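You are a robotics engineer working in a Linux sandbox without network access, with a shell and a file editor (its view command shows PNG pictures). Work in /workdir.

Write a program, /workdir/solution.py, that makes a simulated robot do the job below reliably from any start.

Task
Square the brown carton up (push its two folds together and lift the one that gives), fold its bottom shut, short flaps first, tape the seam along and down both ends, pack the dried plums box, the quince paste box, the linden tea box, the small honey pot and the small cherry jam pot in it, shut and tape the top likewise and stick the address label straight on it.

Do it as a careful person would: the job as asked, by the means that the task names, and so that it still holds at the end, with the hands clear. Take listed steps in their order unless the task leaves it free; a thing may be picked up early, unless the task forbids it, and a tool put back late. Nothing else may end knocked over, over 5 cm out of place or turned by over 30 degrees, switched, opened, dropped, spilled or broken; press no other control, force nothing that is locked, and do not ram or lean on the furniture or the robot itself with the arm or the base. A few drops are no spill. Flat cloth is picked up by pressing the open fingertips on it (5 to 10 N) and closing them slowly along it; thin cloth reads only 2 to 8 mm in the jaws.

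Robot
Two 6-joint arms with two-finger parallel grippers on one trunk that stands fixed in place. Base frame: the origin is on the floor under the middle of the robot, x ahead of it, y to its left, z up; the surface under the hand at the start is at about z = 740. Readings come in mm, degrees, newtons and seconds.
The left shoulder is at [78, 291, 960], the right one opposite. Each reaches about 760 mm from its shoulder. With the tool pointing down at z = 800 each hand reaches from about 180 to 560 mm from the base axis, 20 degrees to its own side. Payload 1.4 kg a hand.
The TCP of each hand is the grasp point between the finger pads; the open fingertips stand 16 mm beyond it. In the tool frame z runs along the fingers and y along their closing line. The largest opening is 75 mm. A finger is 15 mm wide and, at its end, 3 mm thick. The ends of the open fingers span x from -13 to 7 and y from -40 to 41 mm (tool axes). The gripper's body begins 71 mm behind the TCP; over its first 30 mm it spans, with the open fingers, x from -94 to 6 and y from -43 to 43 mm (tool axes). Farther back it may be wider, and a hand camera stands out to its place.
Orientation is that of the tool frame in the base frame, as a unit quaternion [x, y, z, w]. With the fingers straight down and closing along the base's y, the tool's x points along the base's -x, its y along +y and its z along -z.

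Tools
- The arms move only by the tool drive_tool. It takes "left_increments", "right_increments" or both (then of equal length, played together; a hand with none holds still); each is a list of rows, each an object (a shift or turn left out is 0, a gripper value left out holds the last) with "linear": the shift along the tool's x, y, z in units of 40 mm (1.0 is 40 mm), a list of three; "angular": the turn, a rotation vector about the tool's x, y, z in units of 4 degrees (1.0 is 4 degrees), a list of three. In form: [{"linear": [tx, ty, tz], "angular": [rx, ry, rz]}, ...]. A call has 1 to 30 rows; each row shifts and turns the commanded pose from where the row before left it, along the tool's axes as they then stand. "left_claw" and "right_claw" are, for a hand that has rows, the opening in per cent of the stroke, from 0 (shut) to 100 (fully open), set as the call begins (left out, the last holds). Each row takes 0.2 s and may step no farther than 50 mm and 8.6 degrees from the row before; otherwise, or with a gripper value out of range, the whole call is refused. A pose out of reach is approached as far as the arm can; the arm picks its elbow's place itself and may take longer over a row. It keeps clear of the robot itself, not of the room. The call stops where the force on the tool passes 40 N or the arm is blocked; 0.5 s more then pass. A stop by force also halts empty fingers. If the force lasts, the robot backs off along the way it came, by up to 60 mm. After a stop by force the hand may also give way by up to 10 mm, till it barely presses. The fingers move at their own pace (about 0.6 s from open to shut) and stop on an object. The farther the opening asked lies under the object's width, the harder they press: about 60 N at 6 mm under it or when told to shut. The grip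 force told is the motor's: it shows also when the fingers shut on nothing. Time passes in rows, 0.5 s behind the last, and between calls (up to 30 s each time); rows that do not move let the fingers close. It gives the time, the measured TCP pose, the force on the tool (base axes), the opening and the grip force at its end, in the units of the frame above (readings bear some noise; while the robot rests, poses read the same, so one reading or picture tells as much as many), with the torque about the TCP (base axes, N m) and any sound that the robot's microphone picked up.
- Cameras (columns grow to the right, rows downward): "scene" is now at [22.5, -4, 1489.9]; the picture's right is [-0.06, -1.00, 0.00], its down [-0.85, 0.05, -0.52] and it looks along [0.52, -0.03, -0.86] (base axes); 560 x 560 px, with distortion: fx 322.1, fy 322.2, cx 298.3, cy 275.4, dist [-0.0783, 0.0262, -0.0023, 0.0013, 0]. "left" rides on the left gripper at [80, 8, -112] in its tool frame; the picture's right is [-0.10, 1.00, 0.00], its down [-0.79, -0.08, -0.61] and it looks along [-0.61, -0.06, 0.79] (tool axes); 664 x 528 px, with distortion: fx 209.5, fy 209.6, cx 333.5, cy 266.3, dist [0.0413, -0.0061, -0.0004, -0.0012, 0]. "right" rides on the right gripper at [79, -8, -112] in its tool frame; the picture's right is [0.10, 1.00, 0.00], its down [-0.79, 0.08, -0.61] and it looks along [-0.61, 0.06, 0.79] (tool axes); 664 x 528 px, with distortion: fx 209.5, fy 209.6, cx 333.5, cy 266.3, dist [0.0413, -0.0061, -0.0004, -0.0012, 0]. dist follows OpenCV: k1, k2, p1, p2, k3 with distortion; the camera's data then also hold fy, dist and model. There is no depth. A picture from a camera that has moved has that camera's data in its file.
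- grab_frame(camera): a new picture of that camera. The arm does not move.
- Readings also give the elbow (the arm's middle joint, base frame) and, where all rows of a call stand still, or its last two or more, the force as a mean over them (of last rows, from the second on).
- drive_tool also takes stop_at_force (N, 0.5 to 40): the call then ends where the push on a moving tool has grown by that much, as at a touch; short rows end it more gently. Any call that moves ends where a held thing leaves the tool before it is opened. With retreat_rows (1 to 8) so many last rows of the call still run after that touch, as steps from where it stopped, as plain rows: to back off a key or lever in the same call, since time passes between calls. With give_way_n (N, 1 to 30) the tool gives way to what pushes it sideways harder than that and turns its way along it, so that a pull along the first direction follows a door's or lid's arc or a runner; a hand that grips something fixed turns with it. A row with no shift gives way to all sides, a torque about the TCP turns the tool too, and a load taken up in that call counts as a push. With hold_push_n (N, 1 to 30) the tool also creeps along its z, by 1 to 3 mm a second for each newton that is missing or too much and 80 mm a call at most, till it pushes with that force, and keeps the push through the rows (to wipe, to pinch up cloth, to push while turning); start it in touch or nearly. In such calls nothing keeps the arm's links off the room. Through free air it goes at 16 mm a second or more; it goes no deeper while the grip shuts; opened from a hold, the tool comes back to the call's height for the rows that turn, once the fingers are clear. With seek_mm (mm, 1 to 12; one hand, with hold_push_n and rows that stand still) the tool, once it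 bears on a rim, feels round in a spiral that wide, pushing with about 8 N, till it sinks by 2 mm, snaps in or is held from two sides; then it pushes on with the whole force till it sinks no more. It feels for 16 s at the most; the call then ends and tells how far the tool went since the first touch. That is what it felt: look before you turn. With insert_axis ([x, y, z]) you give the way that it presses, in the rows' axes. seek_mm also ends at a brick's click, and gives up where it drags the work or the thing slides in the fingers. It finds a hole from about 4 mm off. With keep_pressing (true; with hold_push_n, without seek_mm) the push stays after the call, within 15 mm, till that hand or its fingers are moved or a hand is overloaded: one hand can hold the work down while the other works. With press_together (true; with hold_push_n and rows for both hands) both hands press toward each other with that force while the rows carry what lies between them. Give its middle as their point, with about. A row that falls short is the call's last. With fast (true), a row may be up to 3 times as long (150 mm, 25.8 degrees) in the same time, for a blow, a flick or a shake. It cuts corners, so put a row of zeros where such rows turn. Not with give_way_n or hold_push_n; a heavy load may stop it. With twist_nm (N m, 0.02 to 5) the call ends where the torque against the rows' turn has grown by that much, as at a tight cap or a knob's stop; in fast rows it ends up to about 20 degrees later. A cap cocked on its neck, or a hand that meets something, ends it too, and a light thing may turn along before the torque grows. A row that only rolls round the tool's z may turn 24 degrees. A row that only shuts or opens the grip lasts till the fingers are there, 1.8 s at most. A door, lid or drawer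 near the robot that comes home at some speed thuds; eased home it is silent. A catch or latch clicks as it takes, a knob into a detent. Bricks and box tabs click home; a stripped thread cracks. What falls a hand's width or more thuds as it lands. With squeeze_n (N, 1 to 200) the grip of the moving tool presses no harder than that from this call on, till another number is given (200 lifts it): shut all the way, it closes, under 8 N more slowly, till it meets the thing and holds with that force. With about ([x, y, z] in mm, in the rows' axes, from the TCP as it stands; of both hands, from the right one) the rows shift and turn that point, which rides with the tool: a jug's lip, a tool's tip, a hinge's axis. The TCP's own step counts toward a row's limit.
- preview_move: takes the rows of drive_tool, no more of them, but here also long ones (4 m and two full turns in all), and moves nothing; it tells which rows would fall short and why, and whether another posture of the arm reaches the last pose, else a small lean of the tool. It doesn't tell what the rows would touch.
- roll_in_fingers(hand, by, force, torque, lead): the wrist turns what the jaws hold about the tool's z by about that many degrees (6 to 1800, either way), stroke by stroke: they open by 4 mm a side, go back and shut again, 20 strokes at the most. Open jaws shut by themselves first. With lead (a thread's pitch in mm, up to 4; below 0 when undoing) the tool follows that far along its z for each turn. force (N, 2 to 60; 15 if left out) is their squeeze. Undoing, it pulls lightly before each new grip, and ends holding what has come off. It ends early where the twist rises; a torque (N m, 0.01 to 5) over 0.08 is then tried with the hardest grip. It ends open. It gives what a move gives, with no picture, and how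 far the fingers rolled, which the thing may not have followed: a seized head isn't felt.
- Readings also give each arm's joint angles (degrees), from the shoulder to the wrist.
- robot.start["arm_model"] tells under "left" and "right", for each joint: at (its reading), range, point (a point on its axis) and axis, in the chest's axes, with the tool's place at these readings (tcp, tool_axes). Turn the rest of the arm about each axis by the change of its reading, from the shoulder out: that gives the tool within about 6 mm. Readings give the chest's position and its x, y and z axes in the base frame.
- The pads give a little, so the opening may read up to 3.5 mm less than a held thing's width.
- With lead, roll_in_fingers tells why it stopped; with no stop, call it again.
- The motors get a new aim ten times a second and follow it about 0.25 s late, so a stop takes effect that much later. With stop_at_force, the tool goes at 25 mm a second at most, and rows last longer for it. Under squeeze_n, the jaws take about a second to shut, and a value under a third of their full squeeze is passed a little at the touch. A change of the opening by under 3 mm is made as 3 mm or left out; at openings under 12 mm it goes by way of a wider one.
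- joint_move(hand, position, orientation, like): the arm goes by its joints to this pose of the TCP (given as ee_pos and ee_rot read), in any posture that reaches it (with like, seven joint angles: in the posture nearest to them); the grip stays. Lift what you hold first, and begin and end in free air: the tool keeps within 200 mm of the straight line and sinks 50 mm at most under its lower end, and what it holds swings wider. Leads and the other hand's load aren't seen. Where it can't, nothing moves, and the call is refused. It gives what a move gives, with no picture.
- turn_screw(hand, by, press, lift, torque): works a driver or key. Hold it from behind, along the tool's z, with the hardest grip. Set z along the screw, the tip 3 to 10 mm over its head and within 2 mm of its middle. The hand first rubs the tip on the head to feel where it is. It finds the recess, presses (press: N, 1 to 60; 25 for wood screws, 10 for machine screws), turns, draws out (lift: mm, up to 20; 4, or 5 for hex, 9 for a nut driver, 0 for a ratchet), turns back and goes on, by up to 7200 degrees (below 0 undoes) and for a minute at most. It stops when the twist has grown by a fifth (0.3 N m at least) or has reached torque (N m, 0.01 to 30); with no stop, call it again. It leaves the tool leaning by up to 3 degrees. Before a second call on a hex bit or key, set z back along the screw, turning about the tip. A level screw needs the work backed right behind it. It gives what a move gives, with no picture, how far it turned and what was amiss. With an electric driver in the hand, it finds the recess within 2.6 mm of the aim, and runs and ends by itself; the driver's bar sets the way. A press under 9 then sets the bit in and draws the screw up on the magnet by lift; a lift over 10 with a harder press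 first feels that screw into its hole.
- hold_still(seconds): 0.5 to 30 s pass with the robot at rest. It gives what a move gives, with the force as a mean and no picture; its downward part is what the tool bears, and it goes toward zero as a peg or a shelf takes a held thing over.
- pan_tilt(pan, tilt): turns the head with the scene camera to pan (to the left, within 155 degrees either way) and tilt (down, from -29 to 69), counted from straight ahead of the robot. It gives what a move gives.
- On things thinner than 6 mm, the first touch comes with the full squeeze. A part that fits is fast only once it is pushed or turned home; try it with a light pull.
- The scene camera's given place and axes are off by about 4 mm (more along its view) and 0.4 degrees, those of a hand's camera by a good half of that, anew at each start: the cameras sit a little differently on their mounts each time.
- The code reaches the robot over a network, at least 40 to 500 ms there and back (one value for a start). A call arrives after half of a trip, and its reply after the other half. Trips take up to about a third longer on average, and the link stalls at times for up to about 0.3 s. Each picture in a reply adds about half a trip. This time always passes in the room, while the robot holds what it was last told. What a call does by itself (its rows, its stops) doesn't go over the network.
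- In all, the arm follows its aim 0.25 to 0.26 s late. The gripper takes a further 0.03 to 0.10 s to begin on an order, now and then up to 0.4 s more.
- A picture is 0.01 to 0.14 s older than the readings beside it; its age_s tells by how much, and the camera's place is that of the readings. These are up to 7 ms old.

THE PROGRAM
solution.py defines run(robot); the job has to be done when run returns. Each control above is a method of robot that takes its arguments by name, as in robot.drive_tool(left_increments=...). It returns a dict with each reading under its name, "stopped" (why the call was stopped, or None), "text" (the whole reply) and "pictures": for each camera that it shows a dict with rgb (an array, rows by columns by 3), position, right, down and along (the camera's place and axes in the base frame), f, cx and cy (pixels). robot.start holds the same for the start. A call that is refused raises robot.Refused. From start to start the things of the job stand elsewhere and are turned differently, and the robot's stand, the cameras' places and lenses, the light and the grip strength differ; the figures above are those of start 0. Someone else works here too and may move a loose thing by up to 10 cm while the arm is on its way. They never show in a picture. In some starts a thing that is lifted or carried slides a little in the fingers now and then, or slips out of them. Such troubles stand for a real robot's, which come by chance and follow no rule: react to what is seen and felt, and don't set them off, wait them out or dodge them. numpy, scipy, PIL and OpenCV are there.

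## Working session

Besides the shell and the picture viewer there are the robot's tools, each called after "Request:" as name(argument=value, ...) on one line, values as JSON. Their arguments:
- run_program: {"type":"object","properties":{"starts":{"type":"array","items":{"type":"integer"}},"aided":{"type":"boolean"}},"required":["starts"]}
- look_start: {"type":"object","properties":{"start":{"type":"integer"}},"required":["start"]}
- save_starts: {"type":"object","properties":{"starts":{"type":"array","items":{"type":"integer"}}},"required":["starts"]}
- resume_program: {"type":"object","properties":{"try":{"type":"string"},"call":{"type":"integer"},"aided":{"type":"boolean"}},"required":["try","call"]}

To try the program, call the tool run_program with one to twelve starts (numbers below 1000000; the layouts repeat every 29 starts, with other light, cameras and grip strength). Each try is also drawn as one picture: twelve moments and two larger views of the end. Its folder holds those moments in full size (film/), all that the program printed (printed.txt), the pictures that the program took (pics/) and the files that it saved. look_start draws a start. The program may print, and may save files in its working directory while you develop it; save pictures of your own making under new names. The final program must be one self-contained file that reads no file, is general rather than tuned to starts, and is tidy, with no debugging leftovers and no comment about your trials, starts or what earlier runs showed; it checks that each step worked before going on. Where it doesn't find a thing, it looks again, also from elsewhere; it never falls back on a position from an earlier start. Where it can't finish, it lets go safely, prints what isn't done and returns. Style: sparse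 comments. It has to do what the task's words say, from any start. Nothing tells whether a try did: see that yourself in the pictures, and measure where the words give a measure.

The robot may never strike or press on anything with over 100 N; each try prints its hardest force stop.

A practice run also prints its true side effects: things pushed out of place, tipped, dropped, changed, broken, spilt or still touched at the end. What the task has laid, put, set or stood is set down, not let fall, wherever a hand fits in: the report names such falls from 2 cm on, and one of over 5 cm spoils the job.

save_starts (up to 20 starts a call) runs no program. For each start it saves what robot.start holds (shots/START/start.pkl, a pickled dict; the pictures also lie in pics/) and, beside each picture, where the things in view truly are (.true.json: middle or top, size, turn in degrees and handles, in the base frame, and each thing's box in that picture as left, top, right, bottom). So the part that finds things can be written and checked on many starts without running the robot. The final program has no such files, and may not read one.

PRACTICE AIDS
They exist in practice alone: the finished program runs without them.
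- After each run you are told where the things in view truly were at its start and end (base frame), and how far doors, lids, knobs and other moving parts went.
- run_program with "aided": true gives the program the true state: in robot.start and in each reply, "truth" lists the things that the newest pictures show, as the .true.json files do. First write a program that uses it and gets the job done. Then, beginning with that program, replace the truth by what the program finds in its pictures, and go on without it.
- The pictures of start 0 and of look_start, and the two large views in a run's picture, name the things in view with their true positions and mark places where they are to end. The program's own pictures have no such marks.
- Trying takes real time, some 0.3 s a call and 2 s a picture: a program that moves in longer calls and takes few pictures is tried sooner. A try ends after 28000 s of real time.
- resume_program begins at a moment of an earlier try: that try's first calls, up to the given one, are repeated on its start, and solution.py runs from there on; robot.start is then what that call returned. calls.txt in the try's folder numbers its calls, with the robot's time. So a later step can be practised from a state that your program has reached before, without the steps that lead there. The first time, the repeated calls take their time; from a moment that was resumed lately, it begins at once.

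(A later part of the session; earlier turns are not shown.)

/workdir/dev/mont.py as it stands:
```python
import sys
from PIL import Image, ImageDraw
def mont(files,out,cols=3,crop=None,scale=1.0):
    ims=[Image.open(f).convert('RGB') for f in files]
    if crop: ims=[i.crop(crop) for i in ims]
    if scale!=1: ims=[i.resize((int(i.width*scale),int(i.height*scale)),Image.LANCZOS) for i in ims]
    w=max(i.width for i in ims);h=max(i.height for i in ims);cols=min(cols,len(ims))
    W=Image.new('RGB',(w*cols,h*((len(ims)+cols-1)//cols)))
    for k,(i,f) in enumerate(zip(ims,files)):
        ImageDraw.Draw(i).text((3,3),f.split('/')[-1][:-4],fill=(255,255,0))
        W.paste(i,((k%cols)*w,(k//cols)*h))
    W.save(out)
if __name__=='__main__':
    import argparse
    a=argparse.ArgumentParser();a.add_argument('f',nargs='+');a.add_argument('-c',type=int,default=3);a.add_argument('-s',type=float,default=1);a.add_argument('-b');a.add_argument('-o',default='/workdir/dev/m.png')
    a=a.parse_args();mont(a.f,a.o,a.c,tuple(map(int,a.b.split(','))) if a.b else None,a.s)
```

```bash
cd /workdir; cat src/j_job.py; cat dev/harness.py
```

```text
from i_taping import *


# ---------------------------------------------------------------- the job

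# in the carton: the fingertips' x and y, what the thing rests on, the hand's lean to the side, how far the thing reaches past the tips
SLOTS = {'dried plums box': (-28, -36, 0, -20, 22), 'linden tea box': (-28, 24, 0, 5, 20), 'honey pot': (30, -33, 0, -20, 0),
         'cherry jam pot': (30, 24, 0, 5, 0), 'quince paste box': (-26, 20, 43, 2, -20)}
PACKING_LEAN, PACKING_DEPTH, FLOOR = 12, 14, 7 - OUTSIDE[2]
LABEL_HALF, LABEL_FREE = 57, 97
DABS = xyz([12, 0, -11, -22, -33, -43, -50, -50, -50, 22, 32, 42, 50, 50, 50], [0, 24, -24, 0, 24, -24, -26, 0, 26, -24, 24, 0, 26, 0, -26], 0)


def packing_grasps(thing):
    grasp = tip_at([-SLOTS[thing.name][4], 0, thing.size[2] - PACKING_DEPTH], turn(Y, -PACKING_LEAN) @ DOWN)
    return frame(axes=turn(Z, np.arange(0, 360, 15 if thing.round else 180))) @ grasp


def lowering(box, thing, lean, sway, share):
    """The tool on its way from above the flaps (share 0) down to the thing's slot (1)."""
    x, y, bed, side, _ = SLOTS[thing.name]
    below = thing.size[2] - PACKING_DEPTH
    bottom = FLOOR + bed + 1 + below * np.cos(np.radians(side)) + thing.size[1] / 2 * np.sin(np.radians(abs(side)))
    top, entry = HALF[2] + FLAP + below + 24, max(40, bottom + 25)
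    place = [np.interp(share, [0, .6, .85, 1], values) for values in ([x * .6, x, x, x], [y * .3, y * .7, y, y], [top, entry, bottom + 18, bottom])]
    late = np.minimum(share / .6, 1)
    return box @ tip_at(xyz(*place), turn(X, sway + (side - sway) * late) @ turn(Z, 180 * (x < 0)) @ turn(Y, (lean - PACKING_LEAN) * late - lean) @ DOWN)


def laying(site, height, out=0):
    """The label's frame at the fingertips. Its far end meets the carton first and stays there while the hand comes down."""
    reach = np.sqrt(LABEL_FREE ** 2 - np.minimum(height, 66) ** 2) if not out else LABEL_FREE + out
    return site @ frame(xyz(LABEL_HALF - reach, 0, height), turn(Y, 32))


class Job(Taper):
    def __init__(self, robot):
        super().__init__(robot)
        self.mishaps, self.nearest_first = (Trouble, robot.Refused, ValueError, cv2.error), self.goods
        self.packed, self.label_pinch, self.label_site, self.label_askew, self.dabbed = set(), None, None, 0, False

    def reserve_gun_park(self):
        gun, movable = self.gun, [thing.name for thing in self.goods if thing.round] + ['carton']
        gun.set_aside = self.gun_site([self.choose_grasp(gun, *grasps(gun)), TAPING_GRASP], movable)
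        self.reserved = moved(gun.set_aside, [(pose, half + 18) for pose, half in gun.body])
        self.nearest_first = sorted(self.goods, key=lambda thing: thing.pose[0, 3])
        return True

    def set_aside(self, thing, only_if_free=False):
        """Moves one of the goods out of the way, or nearer, if need be."""
        self.see(thing)
        arm, here = self.arm_for(thing), spot(thing.pose)
        side, lane = SIGN[arm.side], LANE[arm.side]
        if thing.set_aside is not None and np.linalg.norm(gap(thing.set_aside, thing.pose)[:2]) < 25:
            return True
        clear = self.gauge(thing.body, list(self.blocks), 99, self.reserved)(here)[0] > 0
        if clear and side * here[1] > lane - 20 and self.plan_taking(thing, thing.pose, packing_grasps(thing))[0] > 7:
            return True
        if self.plan_taking(thing, thing.pose, *grasps(thing))[0] < (7 if only_if_free else 5) and (only_if_free or self.coax(thing)):
            return only_if_free
        grasp = self.choose_grasp(thing, *grasps(thing))
        places = ways(range(200, 640, 15), np.arange(200, 660, 15) * side, range(0, 360, 30)).T
        cost = np.clip(lane + 30 - side * places[:, 1], 0, None) * 2 + np.linalg.norm(places[:, :2] - here[:2], axis=1) * .1
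        cost += np.clip(np.linalg.norm(places[:, :2] - arm.points[0, :2], axis=1) - 440, 0, None)
        thing.set_aside = self.free_site(thing, places, cost, [grasp, packing_grasps(thing)])
        self.take_up(thing, grasp)
        self.put_down(arm, thing.set_aside)

    def move_gun(self, home=False):
        goal = self.gun.origins[0] if home else self.gun.set_aside
        self.see(self.gun)
        if (np.abs(gap(self.gun.pose, goal)[[0, 1, 5]]) < [20, 20, 10]).all():
            self.reserved = []
            return True
        self.carry_gun(goal)

    def plan_packing(self, box, thing):
        lean, sway = ways((12, 20, 28, 36), (0, -10, -20, -30))
        stages = [(lowering(box, thing, lean, sway, share), panels(box, self.angles)) for share in (0, .2, .4, .6, 1)]
        room, way = self.pick(self.arm_for(thing), stages, lean * .1 + np.abs(sway - SLOTS[thing.name][3]) * .1, width=thing.size[1] + 4)
        return room + 3, lean[way], sway[way]

    def pack(self, thing):
        self.see_box()
        if thing.name in self.packed:
            if self.find(self.look(), thing) is None:
                return True
            self.packed.remove(thing.name)
        for flap in FLAPS if self.setbacks else ():
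            if self.angles[flap] > 7:
                self.bend_out(flap)
        arm = self.arm_for(thing)
        lean, sway = self.ready(lambda box: self.plan_packing(box, thing), [390, 0, 90])
        self.see(thing)
        grips = packing_grasps(thing)
        if self.plan_taking(thing, thing.pose, grips)[0] < 2:
            thing.set_aside = None
            return self.set_aside(thing) and False
        self.take_up(thing, self.choose_grasp(thing, grips))
        path = lowering(self.box, thing, lean, sway, np.linspace(0, 1, 21))
        self.come(arm, path[0])
        self.check_held(arm)
        self.push((arm, path[:18]))
        self.settle(arm, times=2)
        self.push((arm, path[18:]))
        self.packed.add(thing.name)
        self.grip(arm, arm.width + 9, squeeze_n=200)
        arm.hold(None)
        self.slide(arm, back(path[-1], 18), *path[12::-2])

    def plan_dabs(self, box, site, poses=()):
        """The right hand presses the label's middle while the left is at these poses, then the rest."""
        (axes, cost), left = pressing((0, 12, 24, 36)), [self.balls_at(self.left, pose, width=10)[0] for pose in poses]
        stages = [(tip_at(apply(site, DABS[0] + Z * 30), axes), left[:1]), (tip_at(apply(site, DABS[0]), axes), left + solid(box))]
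        room, way = self.pick(self.right, stages + [(tip_at(point, axes), solid(box)) for point in apply(site, DABS[[6, 8, 12, 14]])], cost, press=7)
        return room, tip_at(apply(site, DABS), axes[way])

    def plan_label(self, box, pinch):
        """Along the seam, on the far flap if there is room."""
        sites = box @ frame(xyz(0, [-33, 33], OUTSIDE[2]), turn(Z, 180))
        poses = np.array([laying(sites, height, out) @ pinch for height, out in ((100, 0), (66, 0), (6, 0), (10, 30), (46, 60))])
        room, side = self.pick(self.left, [(pose, solid(box)) for pose in poses], np.array([0, 14]), excuse=20, width=10)
        spare, dabs = self.plan_dabs(box, sites[side], poses[2:, side]) if room >= 0 else (room, None)
        return min(room, spare, (ROOMY, 5)[side]), sites[side], dabs

    def take_label(self):
        """By the edge that overhangs the feeder, once the carton stands ready for it."""
        label, left = self.label, self.left
        self.see(label)
        dip, slant, flip = ways((25, 33, 41), (0, -15, 15, -30, 30), (0, 180))
        pinches = tip_at(np.zeros(3), turn(Z, slant) @ pointing(X, Z) @ turn(Z, flip))
        grips = frame(xyz(13 - LABEL_HALF - 7 * np.abs(np.sin(np.radians(slant))), 0, 75), turn(Y, dip)) @ pinches
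        lifting = frame([[-5, 0, 20], [-10, 0, 50], [-20, 0, 110]])
        stages = [(label.pose @ shift @ grips, moved(label.pose, label.body[:1])) for shift in (frame(-X * 35), np.eye(4), *lifting[1:])]
        room, way = self.pick(left, stages, (dip - 25) * .3 + np.abs(slant) * .15, [label.name], excuse=20, width=24)
        enough(room, 'take the label')
        self.reserved = moved(self.gun.origins[0], [(pose, half + 25) for pose, half in self.gun.body])
        self.ready(lambda box: self.plan_label(box, pinches[way]), [450, -60, 120], (150, 180, 48))
        self.see(label)
        pose = label.pose
        self.grip(left, 24)
        self.come(left, pose @ frame(-X * 35) @ grips[way])
        self.confirm(left, label)
        self.slide(left, pose @ frame(-X * 20) @ grips[way], pose @ grips[way], mm=5)
        self.settle(left)
        self.grip(left, 0)
        self.label_pinch = pinches[way]
        self.slide(left, *pose @ lifting @ grips[way], mm=4)

    def inspect_label(self, pinch):
        """The tool's pose on the label, which may have slid in the fingers."""
        def model(values):
            near = held @ stand(*values[:3], 0) @ frame(axes=turn(X, values[3]) @ turn(Y, values[4] * .5))
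            far = near @ frame(X * 50, turn(Y, values[4] * .8))
            return [block(part @ frame(X * 25), [50, 76, .4]) for part in (near, far)]

        held = self.left.pose @ inverse(pinch)
        outlooks = self.outlooks(self.right, apply(held, X * 50), 200, 320, (10, 10, 0))
        if not len(outlooks):
            return pinch
        eyes = apply(inverse(held), (self.right.forward(outlooks) @ self.right.lens)[:, :3, 3]) - X * 50
        self.travel(self.right, outlooks[(eyes @ [.3, 0, 1] / np.linalg.norm(eyes, axis=1)).argmax()])
        with self.left.as_if(load=NO_LOAD):
            view = self.look('right')
        view.tints['white'] = cv2.morphologyEx(view.tint('white'), cv2.MORPH_CLOSE, np.ones((7, 7)))      # fills in the print
        fits = [fit([view], model, [0, 0, yaw, 0, 12], [6, 6, 8, 2, 4], 'white', (16, 10, 6, 4, 3), step=4) for yaw in (0, 12, -12)]
        values, share = max(fits, key=lambda found: found[1])
        if share < .3:
            self.label_pinch = None
            raise Trouble('the label is not in the hand')
        return inverse(stand(*values[:3], 0)) @ pinch if share > .7 and (np.abs(values[:3]) > [10, 7, 3]).any() else pinch

    def lay_label(self):
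        """Leaves the right hand on the label's middle, and gives its poses for the rest."""
        left, right = self.left, self.right
        if self.label_pinch is None:
            self.take_label()
        room, site, dabs = self.plan_label(self.box, self.label_pinch)
        enough(room, 'lay the label')
        left.load = np.array([[x, 0, 70, 32.] for x in (-16, 14)])
        self.come(left, laying(site, 100) @ self.label_pinch)
        pinch = self.inspect_label(self.label_pinch)
        left.hold(None)
        self.slide(left, *laying(site, np.arange(100, 65, -6)) @ pinch)
        self.settle(left)
        self.label_site, left.asked = inverse(self.box) @ site, 10
        self.push((left, laying(site, np.arange(62, 5, -4)) @ pinch))
        self.touch_label(dabs[0])
        self.lean_on(right, 0, 8)
        self.grip(left, 10)
        self.slide(left, laying(site, 10, 30) @ pinch, mm=3)
        self.slide(left, laying(site, 46, 60) @ pinch)
        self.park(left)
        self.lean_on(right, 8, 0)
        return dabs[1:]

    def touch_label(self, pose):
        self.grip(self.right, 0)
        self.come(self.right, lifted(pose, 30))
        self.slide(self.right, pose, mm=4)

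    def find_label(self):
        site = self.box @ self.label_site
        values, share = fit([self.look()], lambda v: [block(site @ stand(*v, 0), [114, 76, .4])], np.zeros(3), [12, 12, 8], 'white', (10, 6, 4, 3, 2), step=4)
        if share < .5:
            raise Trouble('the label is not seen on the carton')
        self.label_askew = abs(values[2])
        return site @ stand(*values, 0)

    def stick_label(self):
        self.see_box()
        if self.label_site is None:
            dabs = self.lay_label()
        else:
            site = self.find_label()
            if self.dabbed:
                return True
            _, dabs = self.plan_dabs(self.box, site)
            self.touch_label(dabs[0])
        for dab in dabs:
            way = route([self.right.goal, lifted(self.right.goal, 16), lifted(dab, 16)], 8) + list(lifted(dab, [12, 8, 4, 0, 0, 0, 0, 0, 0]))
            self.push((self.right, way, np.outer(np.r_[np.zeros(len(way) - 5), 4, 7, 7, 3, 0], -Z)), rest=0)
        self.dabbed = True
        self.slide(self.right, lifted(dabs[-1], 35))

    def empty(self, arm, elsewhere):
        thing = arm.thing
        if thing:
            self.check_held(arm)
            places = ways(range(200, 640, 15), np.arange(100, 660, 15) * SIGN[arm.side], range(0, 360, 30)).T
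            self.put_down(arm, self.free_site(thing, places, np.abs(np.abs(places[:, 1]) - 400), [arm.grasp]) if elsewhere else thing.origins[-1])
        elif np.abs(arm.aim - PARKED).max() > 3:
            self.release(arm, min(75, arm.width + 25) if arm.width > arm.asked + 1.2 else arm.asked, 50)

    def let_go(self):
        """Puts down what is held and gets both hands clear."""
        arms = sorted(self.arms.values(), key=lambda arm: arm.thing is not None)
        for arm in arms:
            arm.bias = np.zeros(6)
        with suppress(*self.mishaps):
            self.drive({arm: [arm.aim] for arm in arms}, {arm: [np.zeros(6)] for arm in arms})
        for arm in arms:
            for elsewhere in False, True, True:
                with suppress(*self.mishaps):
                    self.empty(arm, elsewhere)
                    break
            with suppress(*self.mishaps):
                self.park(arm)

    def attempt(self, name, step, *details):
        """Each step first looks whether it is done, so it is repeated till it says so."""
        reason, self.setbacks = 'it does not come out right', 0
        for _ in range(11):
            try:
                if step(*details):
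                    return
            except self.mishaps as trouble:
                reason, self.setbacks = trouble, self.setbacks + 1
                print('%.0f s: starting over to %s (%s).' % (self.reply['time'], name, reason))
                self.let_go()
                if self.left.thing or self.right.thing:
                    break
        raise Trouble(reason)

    def steps(self):
        def closing(end):
            yield 'fold the short flaps of the ' + end, self.fold_short
            yield 'fold a long flap of the ' + end, self.fold_long, (0, 1), [470, -115, 98]
            yield 'fold the other long flap of the ' + end, self.fold_long, (0, -1), [490, -135, 132]
            yield 'tape the ' + end, self.tape_up, [490, -135, 132]

        yield 'find the things', self.survey
        yield 'find a place for the tape gun', self.reserve_gun_park
        for only_if_free, thing in itertools.product((True, False), self.nearest_first):
            yield 'move the %s out of the way' % thing.name, self.set_aside, thing, only_if_free
        yield 'move the tape gun out of the way', self.move_gun
        yield 'square the carton up', self.square_up
        yield 'stand the carton up', self.stand_up
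        yield from closing('bottom')
        yield 'turn the carton over', self.turn_over
        for thing in self.goods:
            yield 'pack the ' + thing.name, self.pack, thing
        yield from closing('top')
        yield 'stick the label on', self.stick_label
        yield 'put the tape gun back', self.move_gun, True


def run(robot):
    job = Job(robot)
    steps = job.steps()
    for name, *step in steps:
        try:
            job.attempt(name, *step)
        except Trouble as trouble:
            print('Not done: %s (%s).' % (name, trouble))
            for later in dict.fromkeys(step[0] for step in steps):
                print('Not done: %s.' % later)
            return
    print('Done.' if job.label_askew < 5 else 'Not done: the label is stuck on, but %.0f degrees askew.' % job.label_askew)
"""sim harness: solution.py = `from harness import *` + `def run(robot): main(robot, until=...)`.
log.txt (log), marks.pkl (checkpoints: resume at the call named by 'MARK'), cases.pkl (perception cases), world.pkl"""
import warnings; warnings.simplefilter("ignore")
import sys,pickle,glob,traceback,time,os,copy; sys.path[:0]=['/workdir/src','/workdir/dev']
from spy import *
from j_job import *
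from old import truth_box
from ds import thing_truth,thing_err
np.set_printoptions(precision=1,suppress=True,linewidth=190)
def append(name,x):
    with open(name,'ab') as f: pickle.dump(x,f)
def items(name):
    with open(name,'rb') as f:
        while True:
            try: yield pickle.load(f)
            except EOFError: return
def describe(R): z=R[:3,2]; return '(lean %.0f to %.0f, x to %.0f/%.0f)'%(np.degrees(np.arccos(-z[2])),heading(z),heading(R[:3,0]),np.degrees(np.arcsin(R[2,0])))
def where(): return '<'.join('%s:%d'%(f.name,f.lineno) for f in traceback.extract_stack()[::-1] if '/src/' in f.filename and 'motion' not in f.filename)[:110]
def state(j): return pickle.dumps({k:v for k,v in vars(j).items() if k not in('robot','reply','scene','shots','now')})
TRACE=[]
class Dev(Job):
    shots=None; now={}
    def say(s,*a): log('%5d %5.0f'%(s.robot.n,s.robot.time),*a)
    def look(s,c='scene'):
        n=s.robot.n; v=super().look(c)
        if s.robot.n>n:
            g=s.robot.last; s.now={t['name']:t for t in g.get('truth') or []}
            s.shot=(c,pack_picture(g['pictures'][c]),{h:(a.read_q,a.read_pose,a.width) for h,a in s.arms.items()},s.now,s.robot.n)
        if s.shots is not None: s.shots.append(s.shot)
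        return v
    def case(s,kind,call,*args):
        if s.shots is not None: return call()
        shot=vars(s).pop('shot',None); before=state(s); s.shot=shot; s.shots=[]
        try: return call()
        finally: append('cases.pkl',(kind,args,before,s.shots)); s.shots=None
    def true_box(s,tag='',camera=None):
        if camera: s.look(camera)
        fl=' '.join('%s%s=%.0f'%(n.split()[2][0],n.split()[3][0],t['now']) for n,t in sorted(s.now.items()) if n.endswith(('flap','wall')) and 'now' in t)
        if s.box is not None and s.now.get('brown carton inside'):
            t=s.now['brown carton inside']; return s.say('   truth',tag,t['top'][:2],'%.0f'%(t['yaw']%180),fl)
        try: B,a,U,an=truth_box(s.now)
        except Exception: return s.say('   truth',tag,fl)
        if U is None: s.say('   truth',tag,'tube %.0f'%a,B[:3,3],'x',B[:3,0]*100,'z',B[:3,2]*100)
        else: s.say('   truth',tag,spot(U),'z %.1f skew %.0f'%(U[2,3],a-90),[an.get(f) for f in FLAPS])
    def see_box(s):
        want=spot(s.box),[round(s.angles[f]) for f in FLAPS]
        s.case('box',super().see_box); s.say('  box',spot(s.box),[round(s.angles[f]) for f in FLAPS],'expected',*want); s.true_box()
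    def see_tube(s):
        want=spot(s.base); s.case('tube',super().see_tube); s.say('  tube',spot(s.base),'%.0f'%s.opening,'expected',want)
        w=s.now.get('brown carton')
        if w: s.say('   truth base',w['centre'],'%.1f'%wrap(w['yaw']+90,180),[t['now'] for n,t in s.now.items() if n.endswith('wall')])
    def see(s,*things):
        s.case('see',lambda:Job.see(s,*things),[t.name for t in things])
        for t in things: s.say('  see',t.name,spot(t.pose),'err',thing_err(s.now,t))
    def confirm(s,arm,t):
        before=spot(t.pose); s.case('confirm',lambda:Job.confirm(s,arm,t),arm.side,t.name); s.say('  confirm',t.name,'moved',spot(t.pose)-before,'err',thing_err(s.now,t))
    def grip(s,arm,mm,**k):
        w=super().grip(arm,mm,**k)
        if mm==0 and w>.05: s.say('  grip',arm.side,w)
        return w
    verbose=False
    def drive(s,paths,leads=None,**k):
        try: return super().drive(paths,leads,**k)
        finally:
            w=where()
            for a in paths:
                e=gap(a.goal,a.pose); drift=np.linalg.norm(gap(a.sent,a.read_pose)[:3])
                if s.verbose in(True,'snap') or np.linalg.norm(e[:3])>14 and k.get('rest')!=0: s.say('     ',a.side[0],w[:48],a.pose[:3,3].round(),'err',e.round(),'lag %.0f'%drift)
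            if s.verbose=='snap' and 'settle' not in [f.name for f in traceback.extract_stack()] and k.get('rest')!=0: s.snap()
    def snap(s,*cams):
        for c in cams or ['scene']: g=s.robot.grab_frame(camera=c); s.now={t['name']:t for t in g.get('truth') or []}
        s.true_box('snap')
    def put_down(s,arm,pose): s.say('  put',arm.thing.name,spot(pose)); super().put_down(arm,pose)
    def carry(s,p): s.say('  carry',p[0],p[-1]); super().carry(p)
    def drag(s,h,p,*a,**k): r=super().drag(h,p,*a,**k); s.say('  drag',p[0],spot(r)); return r
    def inspect_gun(s):
        try: s.case('gun',super().inspect_gun)
        finally: s.say('  gun in hand',gap(np.eye(4),TAPING_GRASP@inverse(s.right.grasp)),'roller',apply(TAPING_GRASP@inverse(s.right.grasp),ROLLER)-ROLLER)
    def inspect_label(s,p):
        import j_job; F=j_job.fit; out=[]
        def spy(*a,**k): out.append(F(*a,**k)); return out[-1]
        j_job.fit=spy
        try: return s.case('label',lambda:Job.inspect_label(s,p),p)
        finally: j_job.fit=F; t=s.now.get('address label'); s.say('  label in hand',*max(out,key=lambda f:f[1],default=()),'truth',t and (t['centre'],t['yaw']),'held',spot(s.left.pose@inverse(p)))
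    def find_label(s):
        t=s.now.get('address label'); s.say('  label truth in box',t and (apply(inverse(s.box),t['centre']),wrap(t['yaw']+90-spot(s.box)[2],180),t.get('tilt')),'planned',s.label_site[:2,3]); r=s.case('stuck',super().find_label); s.say('  label seen',spot(inverse(s.box)@r)); return r
    def felt(s,box,*a): r=super().felt(box,*a); s.say('  felt',apply(inverse(box),r[:3,3])); return r
    trace=None
    def take(s,r):
        n=len(s.sounds); super().take(r)
        TRACE.append((s.robot.n,r['time'],where(),{h:(a.aim,a.lead,a.q,a.width,a.pose[:3,3],a.goal[:3,3],r[h+'_ft_force']) for h,a in s.arms.items()}))
        if s.trace is not None: s.trace.append('(%.0f,%.0f,%.0f)'%tuple(s.roller(s.box))+''.join(x[0].upper() for x in s.sounds[n:]))
        return r
    def roll(s,box,d,*a,**k):
        s.trace=[]
        try: super().roll(box,d,*a,**k)
        finally: s.say('    ',*s.trace); s.trace=None
    def tape_cover(s): 
        r=super().tape_cover(); v=s.look(); y=np.arange(-60,61,2); c=v.at(v.colour,apply(s.box,grid([-100,0,100],y,OUTSIDE[2])))@[1,-1,0]; w=np.clip(c-np.median(c[:,np.r_[:8,-8:0]])-.15,0,.2)
        if r: s.say('  cover %.2f'%r,'offset',w@y/w.sum(1))
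        return r
    def lay_out(s): t=super().lay_out(); s.say('  squaring room, tilt',*s.plan_squaring(s.base)); return t
    def resume(s,plan,reason,r): s.say('  resume',reason[:50],where()); return super().resume(plan,reason,r)
    def bend_out(s,f): s.say('  bend out',f,round(s.seen[f],1)); super().bend_out(f)
    def lay_tape(s,*a): r=super().lay_tape(*a); s.say('  tape',a[0],r,len(s.sounds),'snap' in s.sounds); return r
    def ready(s,plan,*a,**k):
        r=super().ready(plan,*a,**k); s.say('  ready room %.0f'%plan(s.box)[0]); return r
    def let_go(s):
        e=sys.exc_info()
        if e[1]: s.say('TROUBLE',repr(e[1])[:200],'<'.join('%s:%d'%(f.name,f.lineno) for f in traceback.extract_tb(e[2])[::-1] if '/src/' in f.filename)); s.troubles+=1
        s.snap('left','right','scene')
        if s.troubles>s.most: raise StopIteration
        super().let_go()
    def survey(s):
        r=s.case('survey',super().survey); s.say('offsets',s.left.offset,s.right.offset)
        st=copy.deepcopy({k:v for k,v in s.robot.start.items() if k!='truth'})
        for c in st['pictures'].values(): c.pop('rgb')
        pickle.dump((st,s.table,s.leaflet,s.base@inverse(LOWER_WALL),{t.name:t.pose for t in(s.gun,s.label,*s.goods)}),open('world.pkl','wb')); return r
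def resumed(robot):
    r=robot.start; RUN=os.getcwd().split('_')[-1]+'/' if 'start' in os.getcwd() else ''
    for f in sorted(glob.glob('/workdir/runs/*/marks.pkl'))[::-1]:
        for t,pos,n,index,blob in items(f):
            if abs(t-r['time'])<.26 and np.allclose(pos,[*r['left_ee_pos'],*r['right_ee_pos']],atol=4) and (not RUN or RUN in f): log('resumed',f,n,t-r['time'],np.subtract(pos,[*r['left_ee_pos'],*r['right_ee_pos']])); return n,index+5*(index>6 and f<'/workdir/runs/095'),pickle.loads(blob)
    raise RuntimeError('no mark %s %s %s'%(r['time'],r['left_ee_pos'],os.getcwd()))
def main(robot,until=None,most=3,cls=None,seconds=5000,after=None,verbose=False):
    t0=time.time(); spy=Spy(robot); cls=cls or Dev; first=0
    if robot.start['time']>0:
        spy.n,first,saved=resumed(robot); spy.start=pickle.load(open('/workdir/shots/12/start.pkl','rb')); j=cls(spy)
        for t,new in zip([saved['gun'],saved['label'],*saved['goods']],all_things()):
            vars(t).update({k:v for k,v in vars(new).items() if k not in vars(t) or k in('marks','body','second','tint','sign','close')})
        for h in SIDES: vars(saved['arms'][h]).update({k:v for k,v in vars(j.arms[h]).items() if k not in vars(saved['arms'][h])})
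        vars(j).update(saved); j.take(robot.start)
        if saved.get('gun_home') is not None and not j.gun.origins: j.gun.origins=[saved['gun_home']]
    else: j=cls(spy)
    j.troubles,j.most,j.verbose=0,most,verbose; name=''
    def marked(index,name,step):
        def call(*a):
            if spy.time>seconds: raise StopIteration
            j.wait(.5); shot=vars(j).pop('shot',None); r=j.reply
            append('marks.pkl',(r['time'],[*r['left_ee_pos'],*r['right_ee_pos']],spy.n,index,state(j))); j.say('MARK',index,name)
            return step(*a)
        return call
    gone=[t for t in j.goods if t.pose is None and first]
    for t in gone: t.pose=np.eye(4)
    try:
        for index,(name,step,*details) in enumerate(j.steps()):
            if index<first: continue
            while gone: gone.pop().pose=None
            if until and name.startswith(until): break
            j.attempt(name,marked(index,name,step),*details)
        else: name='ALL DONE'
        if after: after(j)
    except StopIteration: name='GAVE UP at '+name
    except Trouble as e: name='FAILED %s: %s'%(name,e)
    except Exception: log(traceback.format_exc()); name='CRASH in '+name
    pickle.dump(TRACE,open('trace.pkl','wb')); j.say('END',name); print('%s; troubles %d; sim %.0f s, real %.0f s'%(name,j.troubles,spy.time,time.time()-t0))
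```

```bash
cd /workdir; for s in 312; do echo "=== $s"; wc runs/109_start$s/log.txt; grep -n -E "MARK|TROUBLE|TEXT|resume|FAILED|DONE" runs/109_start$s/log.txt | cut -c1-220 | sed -n 1,120p; done
```

```text
=== 312
  384  4683 27548 runs/109_start312/log.txt
1:    1     1 MARK 0 find the things
10:   92   144 MARK 1 find a place for the tape gun
11:   93   145 MARK 2 move the linden tea box out of the way
16:  118   183 MARK 2 move the linden tea box out of the way
18:  122   188 MARK 3 move the quince paste box out of the way
20:  124   190 MARK 4 move the cherry jam pot out of the way
22:  126   191 MARK 5 move the honey pot out of the way
29:  154   234 MARK 5 move the honey pot out of the way
31:  158   238 MARK 6 move the dried plums box out of the way
37:  184   279 MARK 6 move the dried plums box out of the way
39:  188   286 MARK 7 move the linden tea box out of the way
41:  190   288 MARK 8 move the quince paste box out of the way
43:  192   290 MARK 9 move the cherry jam pot out of the way
45:  194   291 MARK 10 move the honey pot out of the way
47:  196   293 MARK 11 move the dried plums box out of the way
49:  198   295 MARK 12 move the tape gun out of the way
55:  224   334 MARK 12 move the tape gun out of the way
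57:  229   341 MARK 13 square the carton up
62:  282   460 MARK 13 square the carton up
64:  289   474 MARK 14 stand the carton up
67:  307   518 MARK 14 stand the carton up
70:  313   529 MARK 15 fold the short flaps of the bottom
74:  329   571 MARK 15 fold the short flaps of the bottom
77:  337   587 MARK 16 fold a long flap of the bottom
82:  369   646 MARK 16 fold a long flap of the bottom
85:  374   656 MARK 17 fold the other long flap of the bottom
94:  413   726 MARK 17 fold the other long flap of the bottom
97:  417   734 MARK 18 tape the bottom
102:  427   758 MARK 18 tape the bottom
130:   TEXT 531 heard: snap
132:  539   947 MARK 18 tape the bottom
136:  543   954 MARK 19 turn the carton over
142:  562   999 MARK 19 turn the carton over
145:  569  1014 MARK 20 pack the dried plums box
152:  598  1064 MARK 20 pack the dried plums box
155:  603  1075 MARK 21 pack the linden tea box
162:  629  1124 MARK 21 pack the linden tea box
165:  634  1134 MARK 22 pack the honey pot
172:  660  1178 MARK 22 pack the honey pot
175:  664  1185 MARK 23 pack the cherry jam pot
182:  694  1233 MARK 23 pack the cherry jam pot
185:  698  1240 MARK 24 pack the quince paste box
192:  728  1288 MARK 24 pack the quince paste box
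195:  733  1299 MARK 25 fold the short flaps of the top
199:  752  1348 MARK 25 fold the short flaps of the top
203:  775  1410 MARK 25 fold the short flaps of the top
207:  797  1470 MARK 25 fold the short flaps of the top
216:  839  1569 MARK 25 fold the short flaps of the top
220:  861  1626 MARK 25 fold the short flaps of the top
224:  882  1681 MARK 25 fold the short flaps of the top
227:  890  1697 MARK 26 fold a long flap of the top
239:   TEXT 945 stopped in row 14 (left hand): the arm was blocked; the commanded pose is now the measured one
240:  945  1796   resume stopped in row 14 (left hand): the arm was blocked swing:163<fold_long:255<attempt:255
241:   TEXT 946 stopped in row 11 (left hand): the arm was blocked; the commanded pose is now the measured one
242:  946  1799   resume stopped in row 11 (left hand): the arm was blocked swing:163<fold_long:255<attempt:255
243:   TEXT 947 stopped in row 13 (left hand): the arm was blocked; the commanded pose is now the measured one
244:  947  1803   resume stopped in row 13 (left hand): the arm was blocked swing:163<fold_long:255<attempt:255
245:   TEXT 948 stopped in row 14 (left hand): the arm was blocked; the commanded pose is now the measured one
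246:  948  1807   resume stopped in row 14 (left hand): the arm was blocked swing:163<fold_long:255<attempt:255
247:  948  1807 TROUBLE Trouble('stopped in row 14 (left hand): the arm was blocked; the commanded pose is now the measured one') resume:72<drive:63<resume:73<drive:63<resume:73<drive:63<resume:73<drive:63<push:94<swing:
251:  961  1824 MARK 26 fold a long flap of the top
262:   TEXT 1015 the right wrist leant on something, up to 5 N
263:   TEXT 1019 stopped in row 14 (left hand): the arm was blocked; the commanded pose is now the measured one
264: 1019  1926   resume stopped in row 14 (left hand): the arm was blocked swing:163<fold_long:255<attempt:255
265:   TEXT 1020 stopped in row 11 (left hand): the arm was blocked; the commanded pose is now the measured one
266: 1020  1930   resume stopped in row 11 (left hand): the arm was blocked swing:163<fold_long:255<attempt:255
267:   TEXT 1021 stopped in row 12 (left hand): the arm was blocked; the commanded pose is now the measured one
268: 1021  1933   resume stopped in row 12 (left hand): the arm was blocked swing:163<fold_long:255<attempt:255
274: 1027  1945 MARK 26 fold a long flap of the top
278: 1033  1956 MARK 27 fold the other long flap of the top
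287:   TEXT 1073 stopped in row 8 (left hand): the held thing left the tool; the commanded pose is now the measured one
288: 1073  2025   resume stopped in row 8 (left hand): the held thing left  unwind:167<fold_long:258<attempt:255
289: 1073  2025 TROUBLE Trouble('stopped in row 8 (left hand): the held thing left the tool; the commanded pose is now the measured one') resume:72<drive:63<push:94<unwind:167<fold_long:258<attempt:255
291: 1084  2040 MARK 27 fold the other long flap of the top
296:   TEXT 1101 stopped in row 14 (left hand): the arm was blocked; the commanded pose is now the measured one
297: 1101  2072   resume stopped in row 14 (left hand): the arm was blocked swing:163<fold_long:255<attempt:255
298:   TEXT 1102 stopped in row 1 (left hand): the held thing left the tool; the commanded pose is now the measured one
299: 1102  2073   resume stopped in row 1 (left hand): the held thing left  swing:163<fold_long:255<attempt:255
300: 1102  2073 TROUBLE Trouble('stopped in row 1 (left hand): the held thing left the tool; the commanded pose is now the measured one') resume:72<drive:63<resume:73<drive:63<push:94<swing:163<fold_long:255<attempt:255
302: 1114  2090 MARK 27 fold the other long flap of the top
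308:   TEXT 1149 stopped in row 10 (left hand): the held thing left the tool; the commanded pose is now the measured one
309: 1149  2155   resume stopped in row 10 (left hand): the held thing left unwind:167<fold_long:258<attempt:255
310: 1149  2155 TROUBLE Trouble('stopped in row 10 (left hand): the held thing left the tool; the commanded pose is now the measured one') resume:72<drive:63<push:94<unwind:167<fold_long:258<attempt:255
312: 1161  2171 MARK 27 fold the other long flap of the top
318:   TEXT 1188 stopped in row 14 (left hand): the held thing left the tool; the commanded pose is now the measured one
319: 1188  2226   resume stopped in row 14 (left hand): the held thing left swing:163<fold_long:255<attempt:255
320: 1188  2226 TROUBLE Trouble('stopped in row 14 (left hand): the held thing left the tool; the commanded pose is now the measured one') resume:72<drive:63<push:94<swing:163<fold_long:255<attempt:255
322: 1201  2244 MARK 27 fold the other long flap of the top
333:   TEXT 1229 stopped in row 5 (right hand): the force on the tool passed its limit at 43 N (the readings are from after the stop); the commanded pose is now the me
334: 1229  2292   resume stopped in row 5 (right hand): the force on the to swing:163<fold_long:251<attempt:255
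335: 1229  2292 TROUBLE Trouble('stopped in row 5 (right hand): the force on the tool passed its limit at 43 N (the readings are from after the stop); the commanded pose is now the measured one') resume:72<drive:63<push:
337: 1246  2318 MARK 27 fold the other long flap of the top
344: 1277  2381 MARK 27 fold the other long flap of the top
359:   TEXT 1339 stopped in row 14 (left hand): the arm was blocked; the commanded pose is now the measured one
360: 1339  2498   resume stopped in row 14 (left hand): the arm was blocked swing:163<fold_long:255<attempt:255
361:   TEXT 1340 stopped in row 1 (left hand): the held thing left the tool; the commanded pose is now the measured one
362: 1340  2499   resume stopped in row 1 (left hand): the held thing left  swing:163<fold_long:255<attempt:255
363: 1340  2499 TROUBLE Trouble('stopped in row 1 (left hand): the held thing left the tool; the commanded pose is now the measured one') resume:72<drive:63<resume:73<drive:63<push:94<swing:163<fold_long:255<attempt:255
365: 1353  2517 MARK 27 fold the other long flap of the top
373: 1390  2585 MARK 27 fold the other long flap of the top
380:   TEXT 1427 stopped in row 14 (left hand): the held thing left the tool; the commanded pose is now the measured one
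381: 1427  2655   resume stopped in row 14 (left hand): the held thing left swing:163<fold_long:255<attempt:255
382: 1427  2655 TROUBLE Trouble('stopped in row 14 (left hand): the held thing left the tool; the commanded pose is now the measured one') resume:72<drive:63<push:94<swing:163<fold_long:255<attempt:255
```

```bash
cd /workdir; sed -n 142,300p runs/109_start312/log.txt | cut -c1-170 | grep -v resume; ls runs/109_start312 runs/109_start312/film; ls runs/109_start312/pics | grep png | tr '\n' ' '
```

```text
  562   999 MARK 19 turn the carton over
  568  1012   box [392.8 -30.9  49.2] [0, 0, 0, 0] expected [390. -30.  50.] [0, 0, 0, 0]
  568  1012    truth  [392.0, -31.0] 50 
  569  1014 MARK 20 pack the dried plums box
  570  1014   box [392.8 -30.9  49.2] [0, 0, 0, 0] expected [392.8 -30.9  49.2] [0, 0, 0, 0]
  570  1014    truth  [392.0, -31.0] 50 
  570  1014   ready room 13
  570  1014   see dried plums box [467.1 454.2 146.9] err [-0.9  0.2 -1.1]
  577  1024   confirm dried plums box moved [ 4.3 -0.4  0.2] err [ 3.4 -0.3 -0.9]
  585  1037   grip left 51.2
  598  1064 MARK 20 pack the dried plums box
  602  1074   box [392.6 -31.   49.1] [0, 0, 0, 0] expected [392.8 -30.9  49.2] [0, 0, 0, 0]
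  602  1074    truth  [392.0, -31.0] 50 
  603  1075 MARK 21 pack the linden tea box
  604  1075   box [392.7 -30.9  49.1] [0, 0, 0, 0] expected [392.6 -31.   49.1] [0, 0, 0, 0]
  604  1075    truth  [392.0, -31.0] 50 
  604  1075   ready room 13
  604  1075   see linden tea box [332.  343.4  89.4] err [ 0.   0.4 -0.6]
  611  1084   confirm linden tea box moved [0.3 5.8 0.7] err [0.3 6.2 0.1]
  616  1094   grip left 48.6
  629  1124 MARK 21 pack the linden tea box
  633  1133   box [392.9 -30.8  49.1] [0, 0, 0, 0] expected [392.7 -30.9  49.1] [0, 0, 0, 0]
  633  1133    truth  [392.0, -31.0] 50 
  634  1134 MARK 22 pack the honey pot
  635  1134   box [392.7 -30.8  49. ] [0, 0, 0, 0] expected [392.9 -30.8  49.1] [0, 0, 0, 0]
  635  1134    truth  [392.0, -31.0] 50 
  635  1134   ready room 12
  635  1134   see honey pot [ 274.  -373.8   -0.2] err [1.  0.2 0. ]
  642  1143   confirm honey pot moved [-1.3 -3.5  0. ] err [-0.3 -3.3  0. ]
  648  1153   grip right 51.0
  660  1178 MARK 22 pack the honey pot
  663  1184   box [392.9 -30.8  49. ] [0, 0, 0, 0] expected [392.7 -30.8  49. ] [0, 0, 0, 0]
  663  1184    truth  [392.0, -31.0] 50 
  664  1185 MARK 23 pack the cherry jam pot
  665  1185   box [392.7 -30.9  49.1] [0, 0, 0, 0] expected [392.9 -30.8  49. ] [0, 0, 0, 0]
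  665  1185    truth  [392.0, -31.0] 50 
  665  1185   ready room 12
  665  1185   see cherry jam pot [ 484.  -413.7   -0.2] err [0.  1.3 0. ]
  673  1195   confirm cherry jam pot moved [ 0.4 -4.4 -0.1] err [ 0.4 -3.1  0. ]
  681  1208   grip right 51.0
  694  1233 MARK 23 pack the cherry jam pot
  697  1238   box [392.7 -30.6  49. ] [0, 0, 0, 0] expected [392.7 -30.9  49.1] [0, 0, 0, 0]
  697  1238    truth  [392.0, -31.0] 50 
  698  1240 MARK 24 pack the quince paste box
  699  1240   box [392.7 -30.8  49.1] [0, 0, 0, 0] expected [392.7 -30.6  49. ] [0, 0, 0, 0]
  699  1240    truth  [392.0, -31.0] 50 
  699  1240   ready room 11
  699  1240   see quince paste box [345.5 515.9  14. ] err [-0.5 -0.1  0. ]
  708  1250   confirm quince paste box moved [ 4.1  2.5 -0.4] err [ 3.6  2.4 -0.4]
  715  1262   grip left 46.5
  728  1288 MARK 24 pack the quince paste box
  732  1298   box [392.7 -31.   49.3] [0, 0, 0, 0] expected [392.7 -30.8  49.1] [0, 0, 0, 0]
  732  1298    truth  
  733  1299 MARK 25 fold the short flaps of the top
  734  1299   box [392.7 -30.9  49.2] [0, 0, 0, 0] expected [392.7 -31.   49.3] [0, 0, 0, 0]
  734  1299    truth  
  734  1299   ready room 15
  752  1348 MARK 25 fold the short flaps of the top
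  759  1364   box [359.4 -65.4  47.5] [10, 78, 0, 0] expected [392.7 -30.9  49.2] [78, 78, 0, 0]
  759  1364    truth  
  759  1364   ready room 15
  775  1410 MARK 25 fold the short flaps of the top
  782  1426   box [325.5 -98.9  46.3] [10, 78, 0, 0] expected [359.4 -65.4  47.5] [78, 78, 0, 0]
  782  1426    truth  
  782  1426   ready room 15
  797  1470 MARK 25 fold the short flaps of the top
  804  1484   box [ 294.  -132.2   44.9] [9, 66, 0, 0] expected [325.5 -98.9  46.3] [78, 78, 0, 0]
  804  1484    truth  [ 293.3 -132.2   44.9] z 792.0 skew -0 [None, 56.0, None, 1.5]
  804  1484   carry [ 294.  -132.2   44.9] [400. -50.  95.]
  814  1507   grip right 2.6
  820  1520       r release:83<carry:258<ready:278<fold_short:201<at [476. -62. 923.] err [ -2.   6. -13.  -1.   1.   1.] lag 18
  824  1529   box [402.8 -54.6  95.8] [9, 55, 0, 0] expected [400. -50.  95.] [9, 66, 0, 0]
  824  1529    truth  
  824  1529   ready room 14
  839  1569 MARK 25 fold the short flaps of the top
  846  1582   box [ 409.5 -115.6   91.4] [78, 54, 0, 0] expected [402.8 -54.6  95.8] [78, 78, 0, 0]
  846  1582    truth  [409.0, -116.0] 91 
  846  1582   ready room 15
  861  1626 MARK 25 fold the short flaps of the top
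  869  1643   box [ 413.2 -161.7   91.7] [78, 55, 0, 0] expected [ 409.5 -115.6   91.4] [78, 78, 0, 0]
  869  1643    truth  [413.0, -162.0] 91 rt=57
  869  1643   ready room 15
  882  1681 MARK 25 fold the short flaps of the top
  889  1695   box [ 418.7 -218.    90.5] [78, 55, 0, 0] expected [ 413.2 -161.7   91.7] [78, 78, 0, 0]
  889  1695    truth  [418.0, -218.0] 90 bt=0 rt=57 rw=90
  890  1697 MARK 26 fold a long flap of the top
  891  1697   box [ 418.5 -218.1   90.6] [78, 55, 0, 0] expected [ 418.7 -218.    90.5] [78, 55, 0, 0]
  891  1697    truth  [418.0, -218.0] 90 bt=0 rt=57 rw=90
  891  1697   carry [ 418.5 -218.1   90.6] [ 470. -100.   92.]
  904  1718   grip left 2.6
  905  1724       l carry:255<ready:278<fold_long:240<attempt:255 [534. -15. 901.] err [ -9. -14.  -0.  -1.   1.  -2.] lag 13
  910  1730       l release:83<carry:258<ready:278<fold_long:240<att [544.  47. 911.] err [  3.   4. -15.   1.   1.   0.] lag 23
  911  1732       l park:117<locate:248<see_box:274<ready:279<fold_l [543.  57. 917.] err [  2.   4. -15.   1.   1.   0.] lag 23
  914  1738   box [ 460.6 -127.8   93. ] [78, 55, 0, 0] expected [ 470. -100.   92.] [78, 55, 0, 0]
  914  1738    truth  [460.0, -128.0] 93 
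  914  1738   ready room 9
  929  1760   grip left 2.6
   TEXT 945 stopped in row 14 (left hand): the arm was blocked; the commanded pose is now the measured one
   TEXT 946 stopped in row 11 (left hand): the arm was blocked; the commanded pose is now the measured one
   TEXT 947 stopped in row 13 (left hand): the arm was blocked; the commanded pose is now the measured one
   TEXT 948 stopped in row 14 (left hand): the arm was blocked; the commanded pose is now the measured one
  951  1807    truth snap tube 89 [ 496.8 -155.   837.1] x [  0.6 -99.6   9.3] z [59.2  7.9 80.2]
  956  1814       l park:117<let_go:248<attempt:260 [489. -34. 956.] err [ -2.  -1. -14.   1.   4.  -1.] lag 17
  959  1822       l park:117<let_go:248<attempt:260 [ 214.  536. 1132.] err [21.  2. 19.  1.  4. -1.] lag 30
  961  1824 MARK 26 fold a long flap of the top
  962  1824   box [ 465.1 -159.8   91.4] [78, 55, -2, 0] expected [ 460.6 -127.8   93. ] [78, 55, 37, 0]
  962  1824    truth  
  962  1824   carry [ 465.1 -159.8   91.4] [ 470. -100.   92.]
  978  1851   grip left 2.6
  979  1854       l carry:255<ready:278<fold_long:240<attempt:255 [538. -17. 897.] err [ -5. -17.  -4.  -1.   0.  -2.] lag 11
  987  1868   box [ 463.3 -125.8   95.9] [78, 55, -2, 0] expected [ 470. -100.   92.] [78, 55, -2, 0]
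  987  1868    truth  
  987  1868   ready room 7
 1002  1890   grip left 2.6
 1013  1908       r fold_long:249<attempt:255 [463. -63. 834.] err [ -8.   4. -18.  -2.   1.   1.] lag 31
   TEXT 1015 the right wrist leant on something, up to 5 N
   TEXT 1019 stopped in row 14 (left hand): the arm was blocked; the commanded pose is now the measured one
   TEXT 1020 stopped in row 11 (left hand): the arm was blocked; the commanded pose is now the measured one
   TEXT 1021 stopped in row 12 (left hand): the arm was blocked; the commanded pose is now the measured one
 1022  1936       l swing:163<fold_long:255<attempt:255 [478. -38. 950.] err [ 45.  -7.  93. -11. -30.   8.] lag 125
 1022  1936       l swing:163<fold_long:255<attempt:255 [478. -38. 950.] err [ 45.  -7.  93. -11. -30.   8.] lag 125
 1022  1936       l swing:163<fold_long:255<attempt:255 [478. -38. 950.] err [ 45.  -7.  93. -11. -30.   8.] lag 125
 1023  1939       l unwind:167<fold_long:258<attempt:255 [437. -37. 946.] err [ 20.  -4.  61.  -6. -15.  -1.] lag 65
 1026  1944       l release:83<unwind:168<fold_long:258<attempt:255 [408.  10. 911.] err [-9. -7. 19. -2. -2. -5.] lag 20
 1027  1945 MARK 26 fold a long flap of the top
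 1030  1953       l park:117<locate:248<see_box:274<fold_long:237<at [ 212.  535. 1132.] err [19.  2. 19.  1.  4. -1.] lag 28
 1032  1954   box [ 447.  -126.6   61.2] [86, 86, 30, 0] expected [ 463.3 -125.8   95.9] [86, 86, 37, 0]
 1032  1954    truth  
 1033  1956 MARK 27 fold the other long flap of the top
 1034  1956   box [ 446.8 -126.6   61.1] [86, 86, 30, 0] expected [ 447.  -126.6   61.2] [86, 86, 30, 0]
 1034  1956    truth  
 1034  1956   carry [ 446.8 -126.6   61.1] [ 505. -150.  144.]
 1045  1974   grip right 2.6
 1054  1990   box [ 473.2 -136.6   86.6] [86, 91, 23, 0] expected [ 465.  -133.9   87. ] [86, 86, 30, 0]
 1054  1990    truth  
 1054  1990   ready room 13
 1070  2015   grip left 2.6
   TEXT 1073 stopped in row 8 (left hand): the held thing left the tool; the commanded pose is now the measured one
 1076  2025    truth snap [ 459.9 -161.7   88.4] z 792.5 skew -0 [15.7, 57.6, 0.4, 1.2]
 1084  2040 MARK 27 fold the other long flap of the top
 1085  2040   box [ 460.6 -160.9   88.7] [86, 86, 23, 2] expected [ 473.2 -136.6   86.6] [86, 86, 23, 37]
 1085  2040    truth  
 1085  2040   ready room 12
 1099  2065   grip left 2.6
   TEXT 1101 stopped in row 14 (left hand): the arm was blocked; the commanded pose is now the measured one
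   TEXT 1102 stopped in row 1 (left hand): the held thing left the tool; the commanded pose is now the measured one
runs/109_start312:
calls.txt
cases.pkl
film
film.png
log.txt
marks.pkl
pics
printed.txt
solution.py
trace.pkl
world.pkl

runs/109_start312/film:
00_0s.png
01_310s.png
02_695s.png
03_1012s.png
04_1298s.png
05_1583s.png
06_1824s.png
07_2041s.png
08_2244s.png
09_2390s.png
10_2517s.png
11_2656s.png
000_left.png 000_right.png 000_scene.png 011_scene.png 016_left.png 021_left.png 026_left.png 031_left.png 036_left.png 041_left.png 045_left.png 050_left.png 057_left.png 066_right.png 071_right.png 076_right.png 081_right.png 086_right.png 090_right.png 095_right.png 1000_left.png 1001_right.png 1002_scene.png 100_right.png 1013_scene.png 1038_scene.png 104_right.png 1083_scene.png 1085_scene.png 108_scene.png 1105_scene.png 111_scene.png 1125_left.png 1126_right.png 1127_scene.png 1136_scene.png 114_scene.png 1154_left.png 1155_right.png 1156_scene.png 1166_scene.png 1201_left.png 1202_right.png 1203_scene.png 1213_scene.png 1240_left.png 1241_right.png 1242_scene.png 124_left.png 1253_scene.png 1281_left.png 1282_right.png 1283_scene.png 1298_scene.png 1332_scene.png 1355_scene.png 1392_left.png 1393_right.png 1394_scene.png 1405_scene.png 1446_scene.png 145_scene.png 1479_left.png 147_scene.png 1480_right.png 1481_scene.png 149_scene.png 151_scene.png 159_right.png 184_scene.png 186_scene.png 195_left.png 217_scene.png 219_scene.png 221_scene.png 223_scene.png 225_scene.png 227_scene.png 229_scene.png 236_right.png 260_scene.png 262_scene.png 290_scene.png 325_scene.png 327_scene.png 351_scene.png 353_scene.png 376_scene.png 378_scene.png 415_scene.png 417_scene.png 439_scene.png 460_scene.png 462_scene.png 475_scene.png 481_right.png 490_right.png 509_right.png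 590_scene.png 592_scene.png 617_scene.png 619_scene.png 626_left.png 652_scene.png 654_scene.png 661_left.png 684_scene.png 686_scene.png 693_right.png 714_scene.png 716_scene.png 724_right.png 748_scene.png 750_scene.png 759_left.png 783_scene.png 785_scene.png 810_scene.png 833_scene.png 855_scene.png 875_scene.png 897_scene.png 920_scene.png 940_scene.png 942_scene.png 965_scene.png 
```

```bash
cd /workdir; cat /tmp/mont.py; python3 /tmp/mont.py 109_start312 230,170,500,380 750 783 810 833 855 875 897 920 940; cat runs/109_start312/printed.txt | tail -30 | cut -c1-250
```

```text
import sys,cv2,numpy as np
run=sys.argv[1]; names=sys.argv[3:]; box=[int(v) for v in sys.argv[2].split(',')]
ims=[]
for n in names:
    im=cv2.imread('/workdir/runs/%s/pics/%s.png'%(run,n if '_' in n else n+'_scene'))
    if '_' not in n: im=im[box[1]:box[3],box[0]:box[2]]
    im=cv2.resize(im,(420,int(420*(box[3]-box[1])/(box[2]-box[0]))),interpolation=cv2.INTER_CUBIC); cv2.putText(im,n,(4,16),0,.55,(0,255,255),2); ims.append(im)
while len(ims)%3: ims.append(ims[0]*0)
cv2.imwrite('/workdir/dev/m.png',np.vstack([np.hstack(ims[i:i+3]) for i in range(0,len(ims),3)]))
1807 s: starting over to fold a long flap of the top (stopped in row 14 (left hand): the arm was blocked; the commanded pose is now the measured one).
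2025 s: starting over to fold the other long flap of the top (stopped in row 8 (left hand): the held thing left the tool; the commanded pose is now the measured one).
2073 s: starting over to fold the other long flap of the top (stopped in row 1 (left hand): the held thing left the tool; the commanded pose is now the measured one).
2155 s: starting over to fold the other long flap of the top (stopped in row 10 (left hand): the held thing left the tool; the commanded pose is now the measured one).
2226 s: starting over to fold the other long flap of the top (stopped in row 14 (left hand): the held thing left the tool; the commanded pose is now the measured one).
2292 s: starting over to fold the other long flap of the top (stopped in row 5 (right hand): the force on the tool passed its limit at 43 N (the readings are from after the stop); the commanded pose is now the measured one).
2499 s: starting over to fold the other long flap of the top (stopped in row 1 (left hand): the held thing left the tool; the commanded pose is now the measured one).
2655 s: starting over to fold the other long flap of the top (stopped in row 14 (left hand): the held thing left the tool; the commanded pose is now the measured one).
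GAVE UP at fold the other long flap of the top; troubles 8; sim 2655 s, real 5292 s
```

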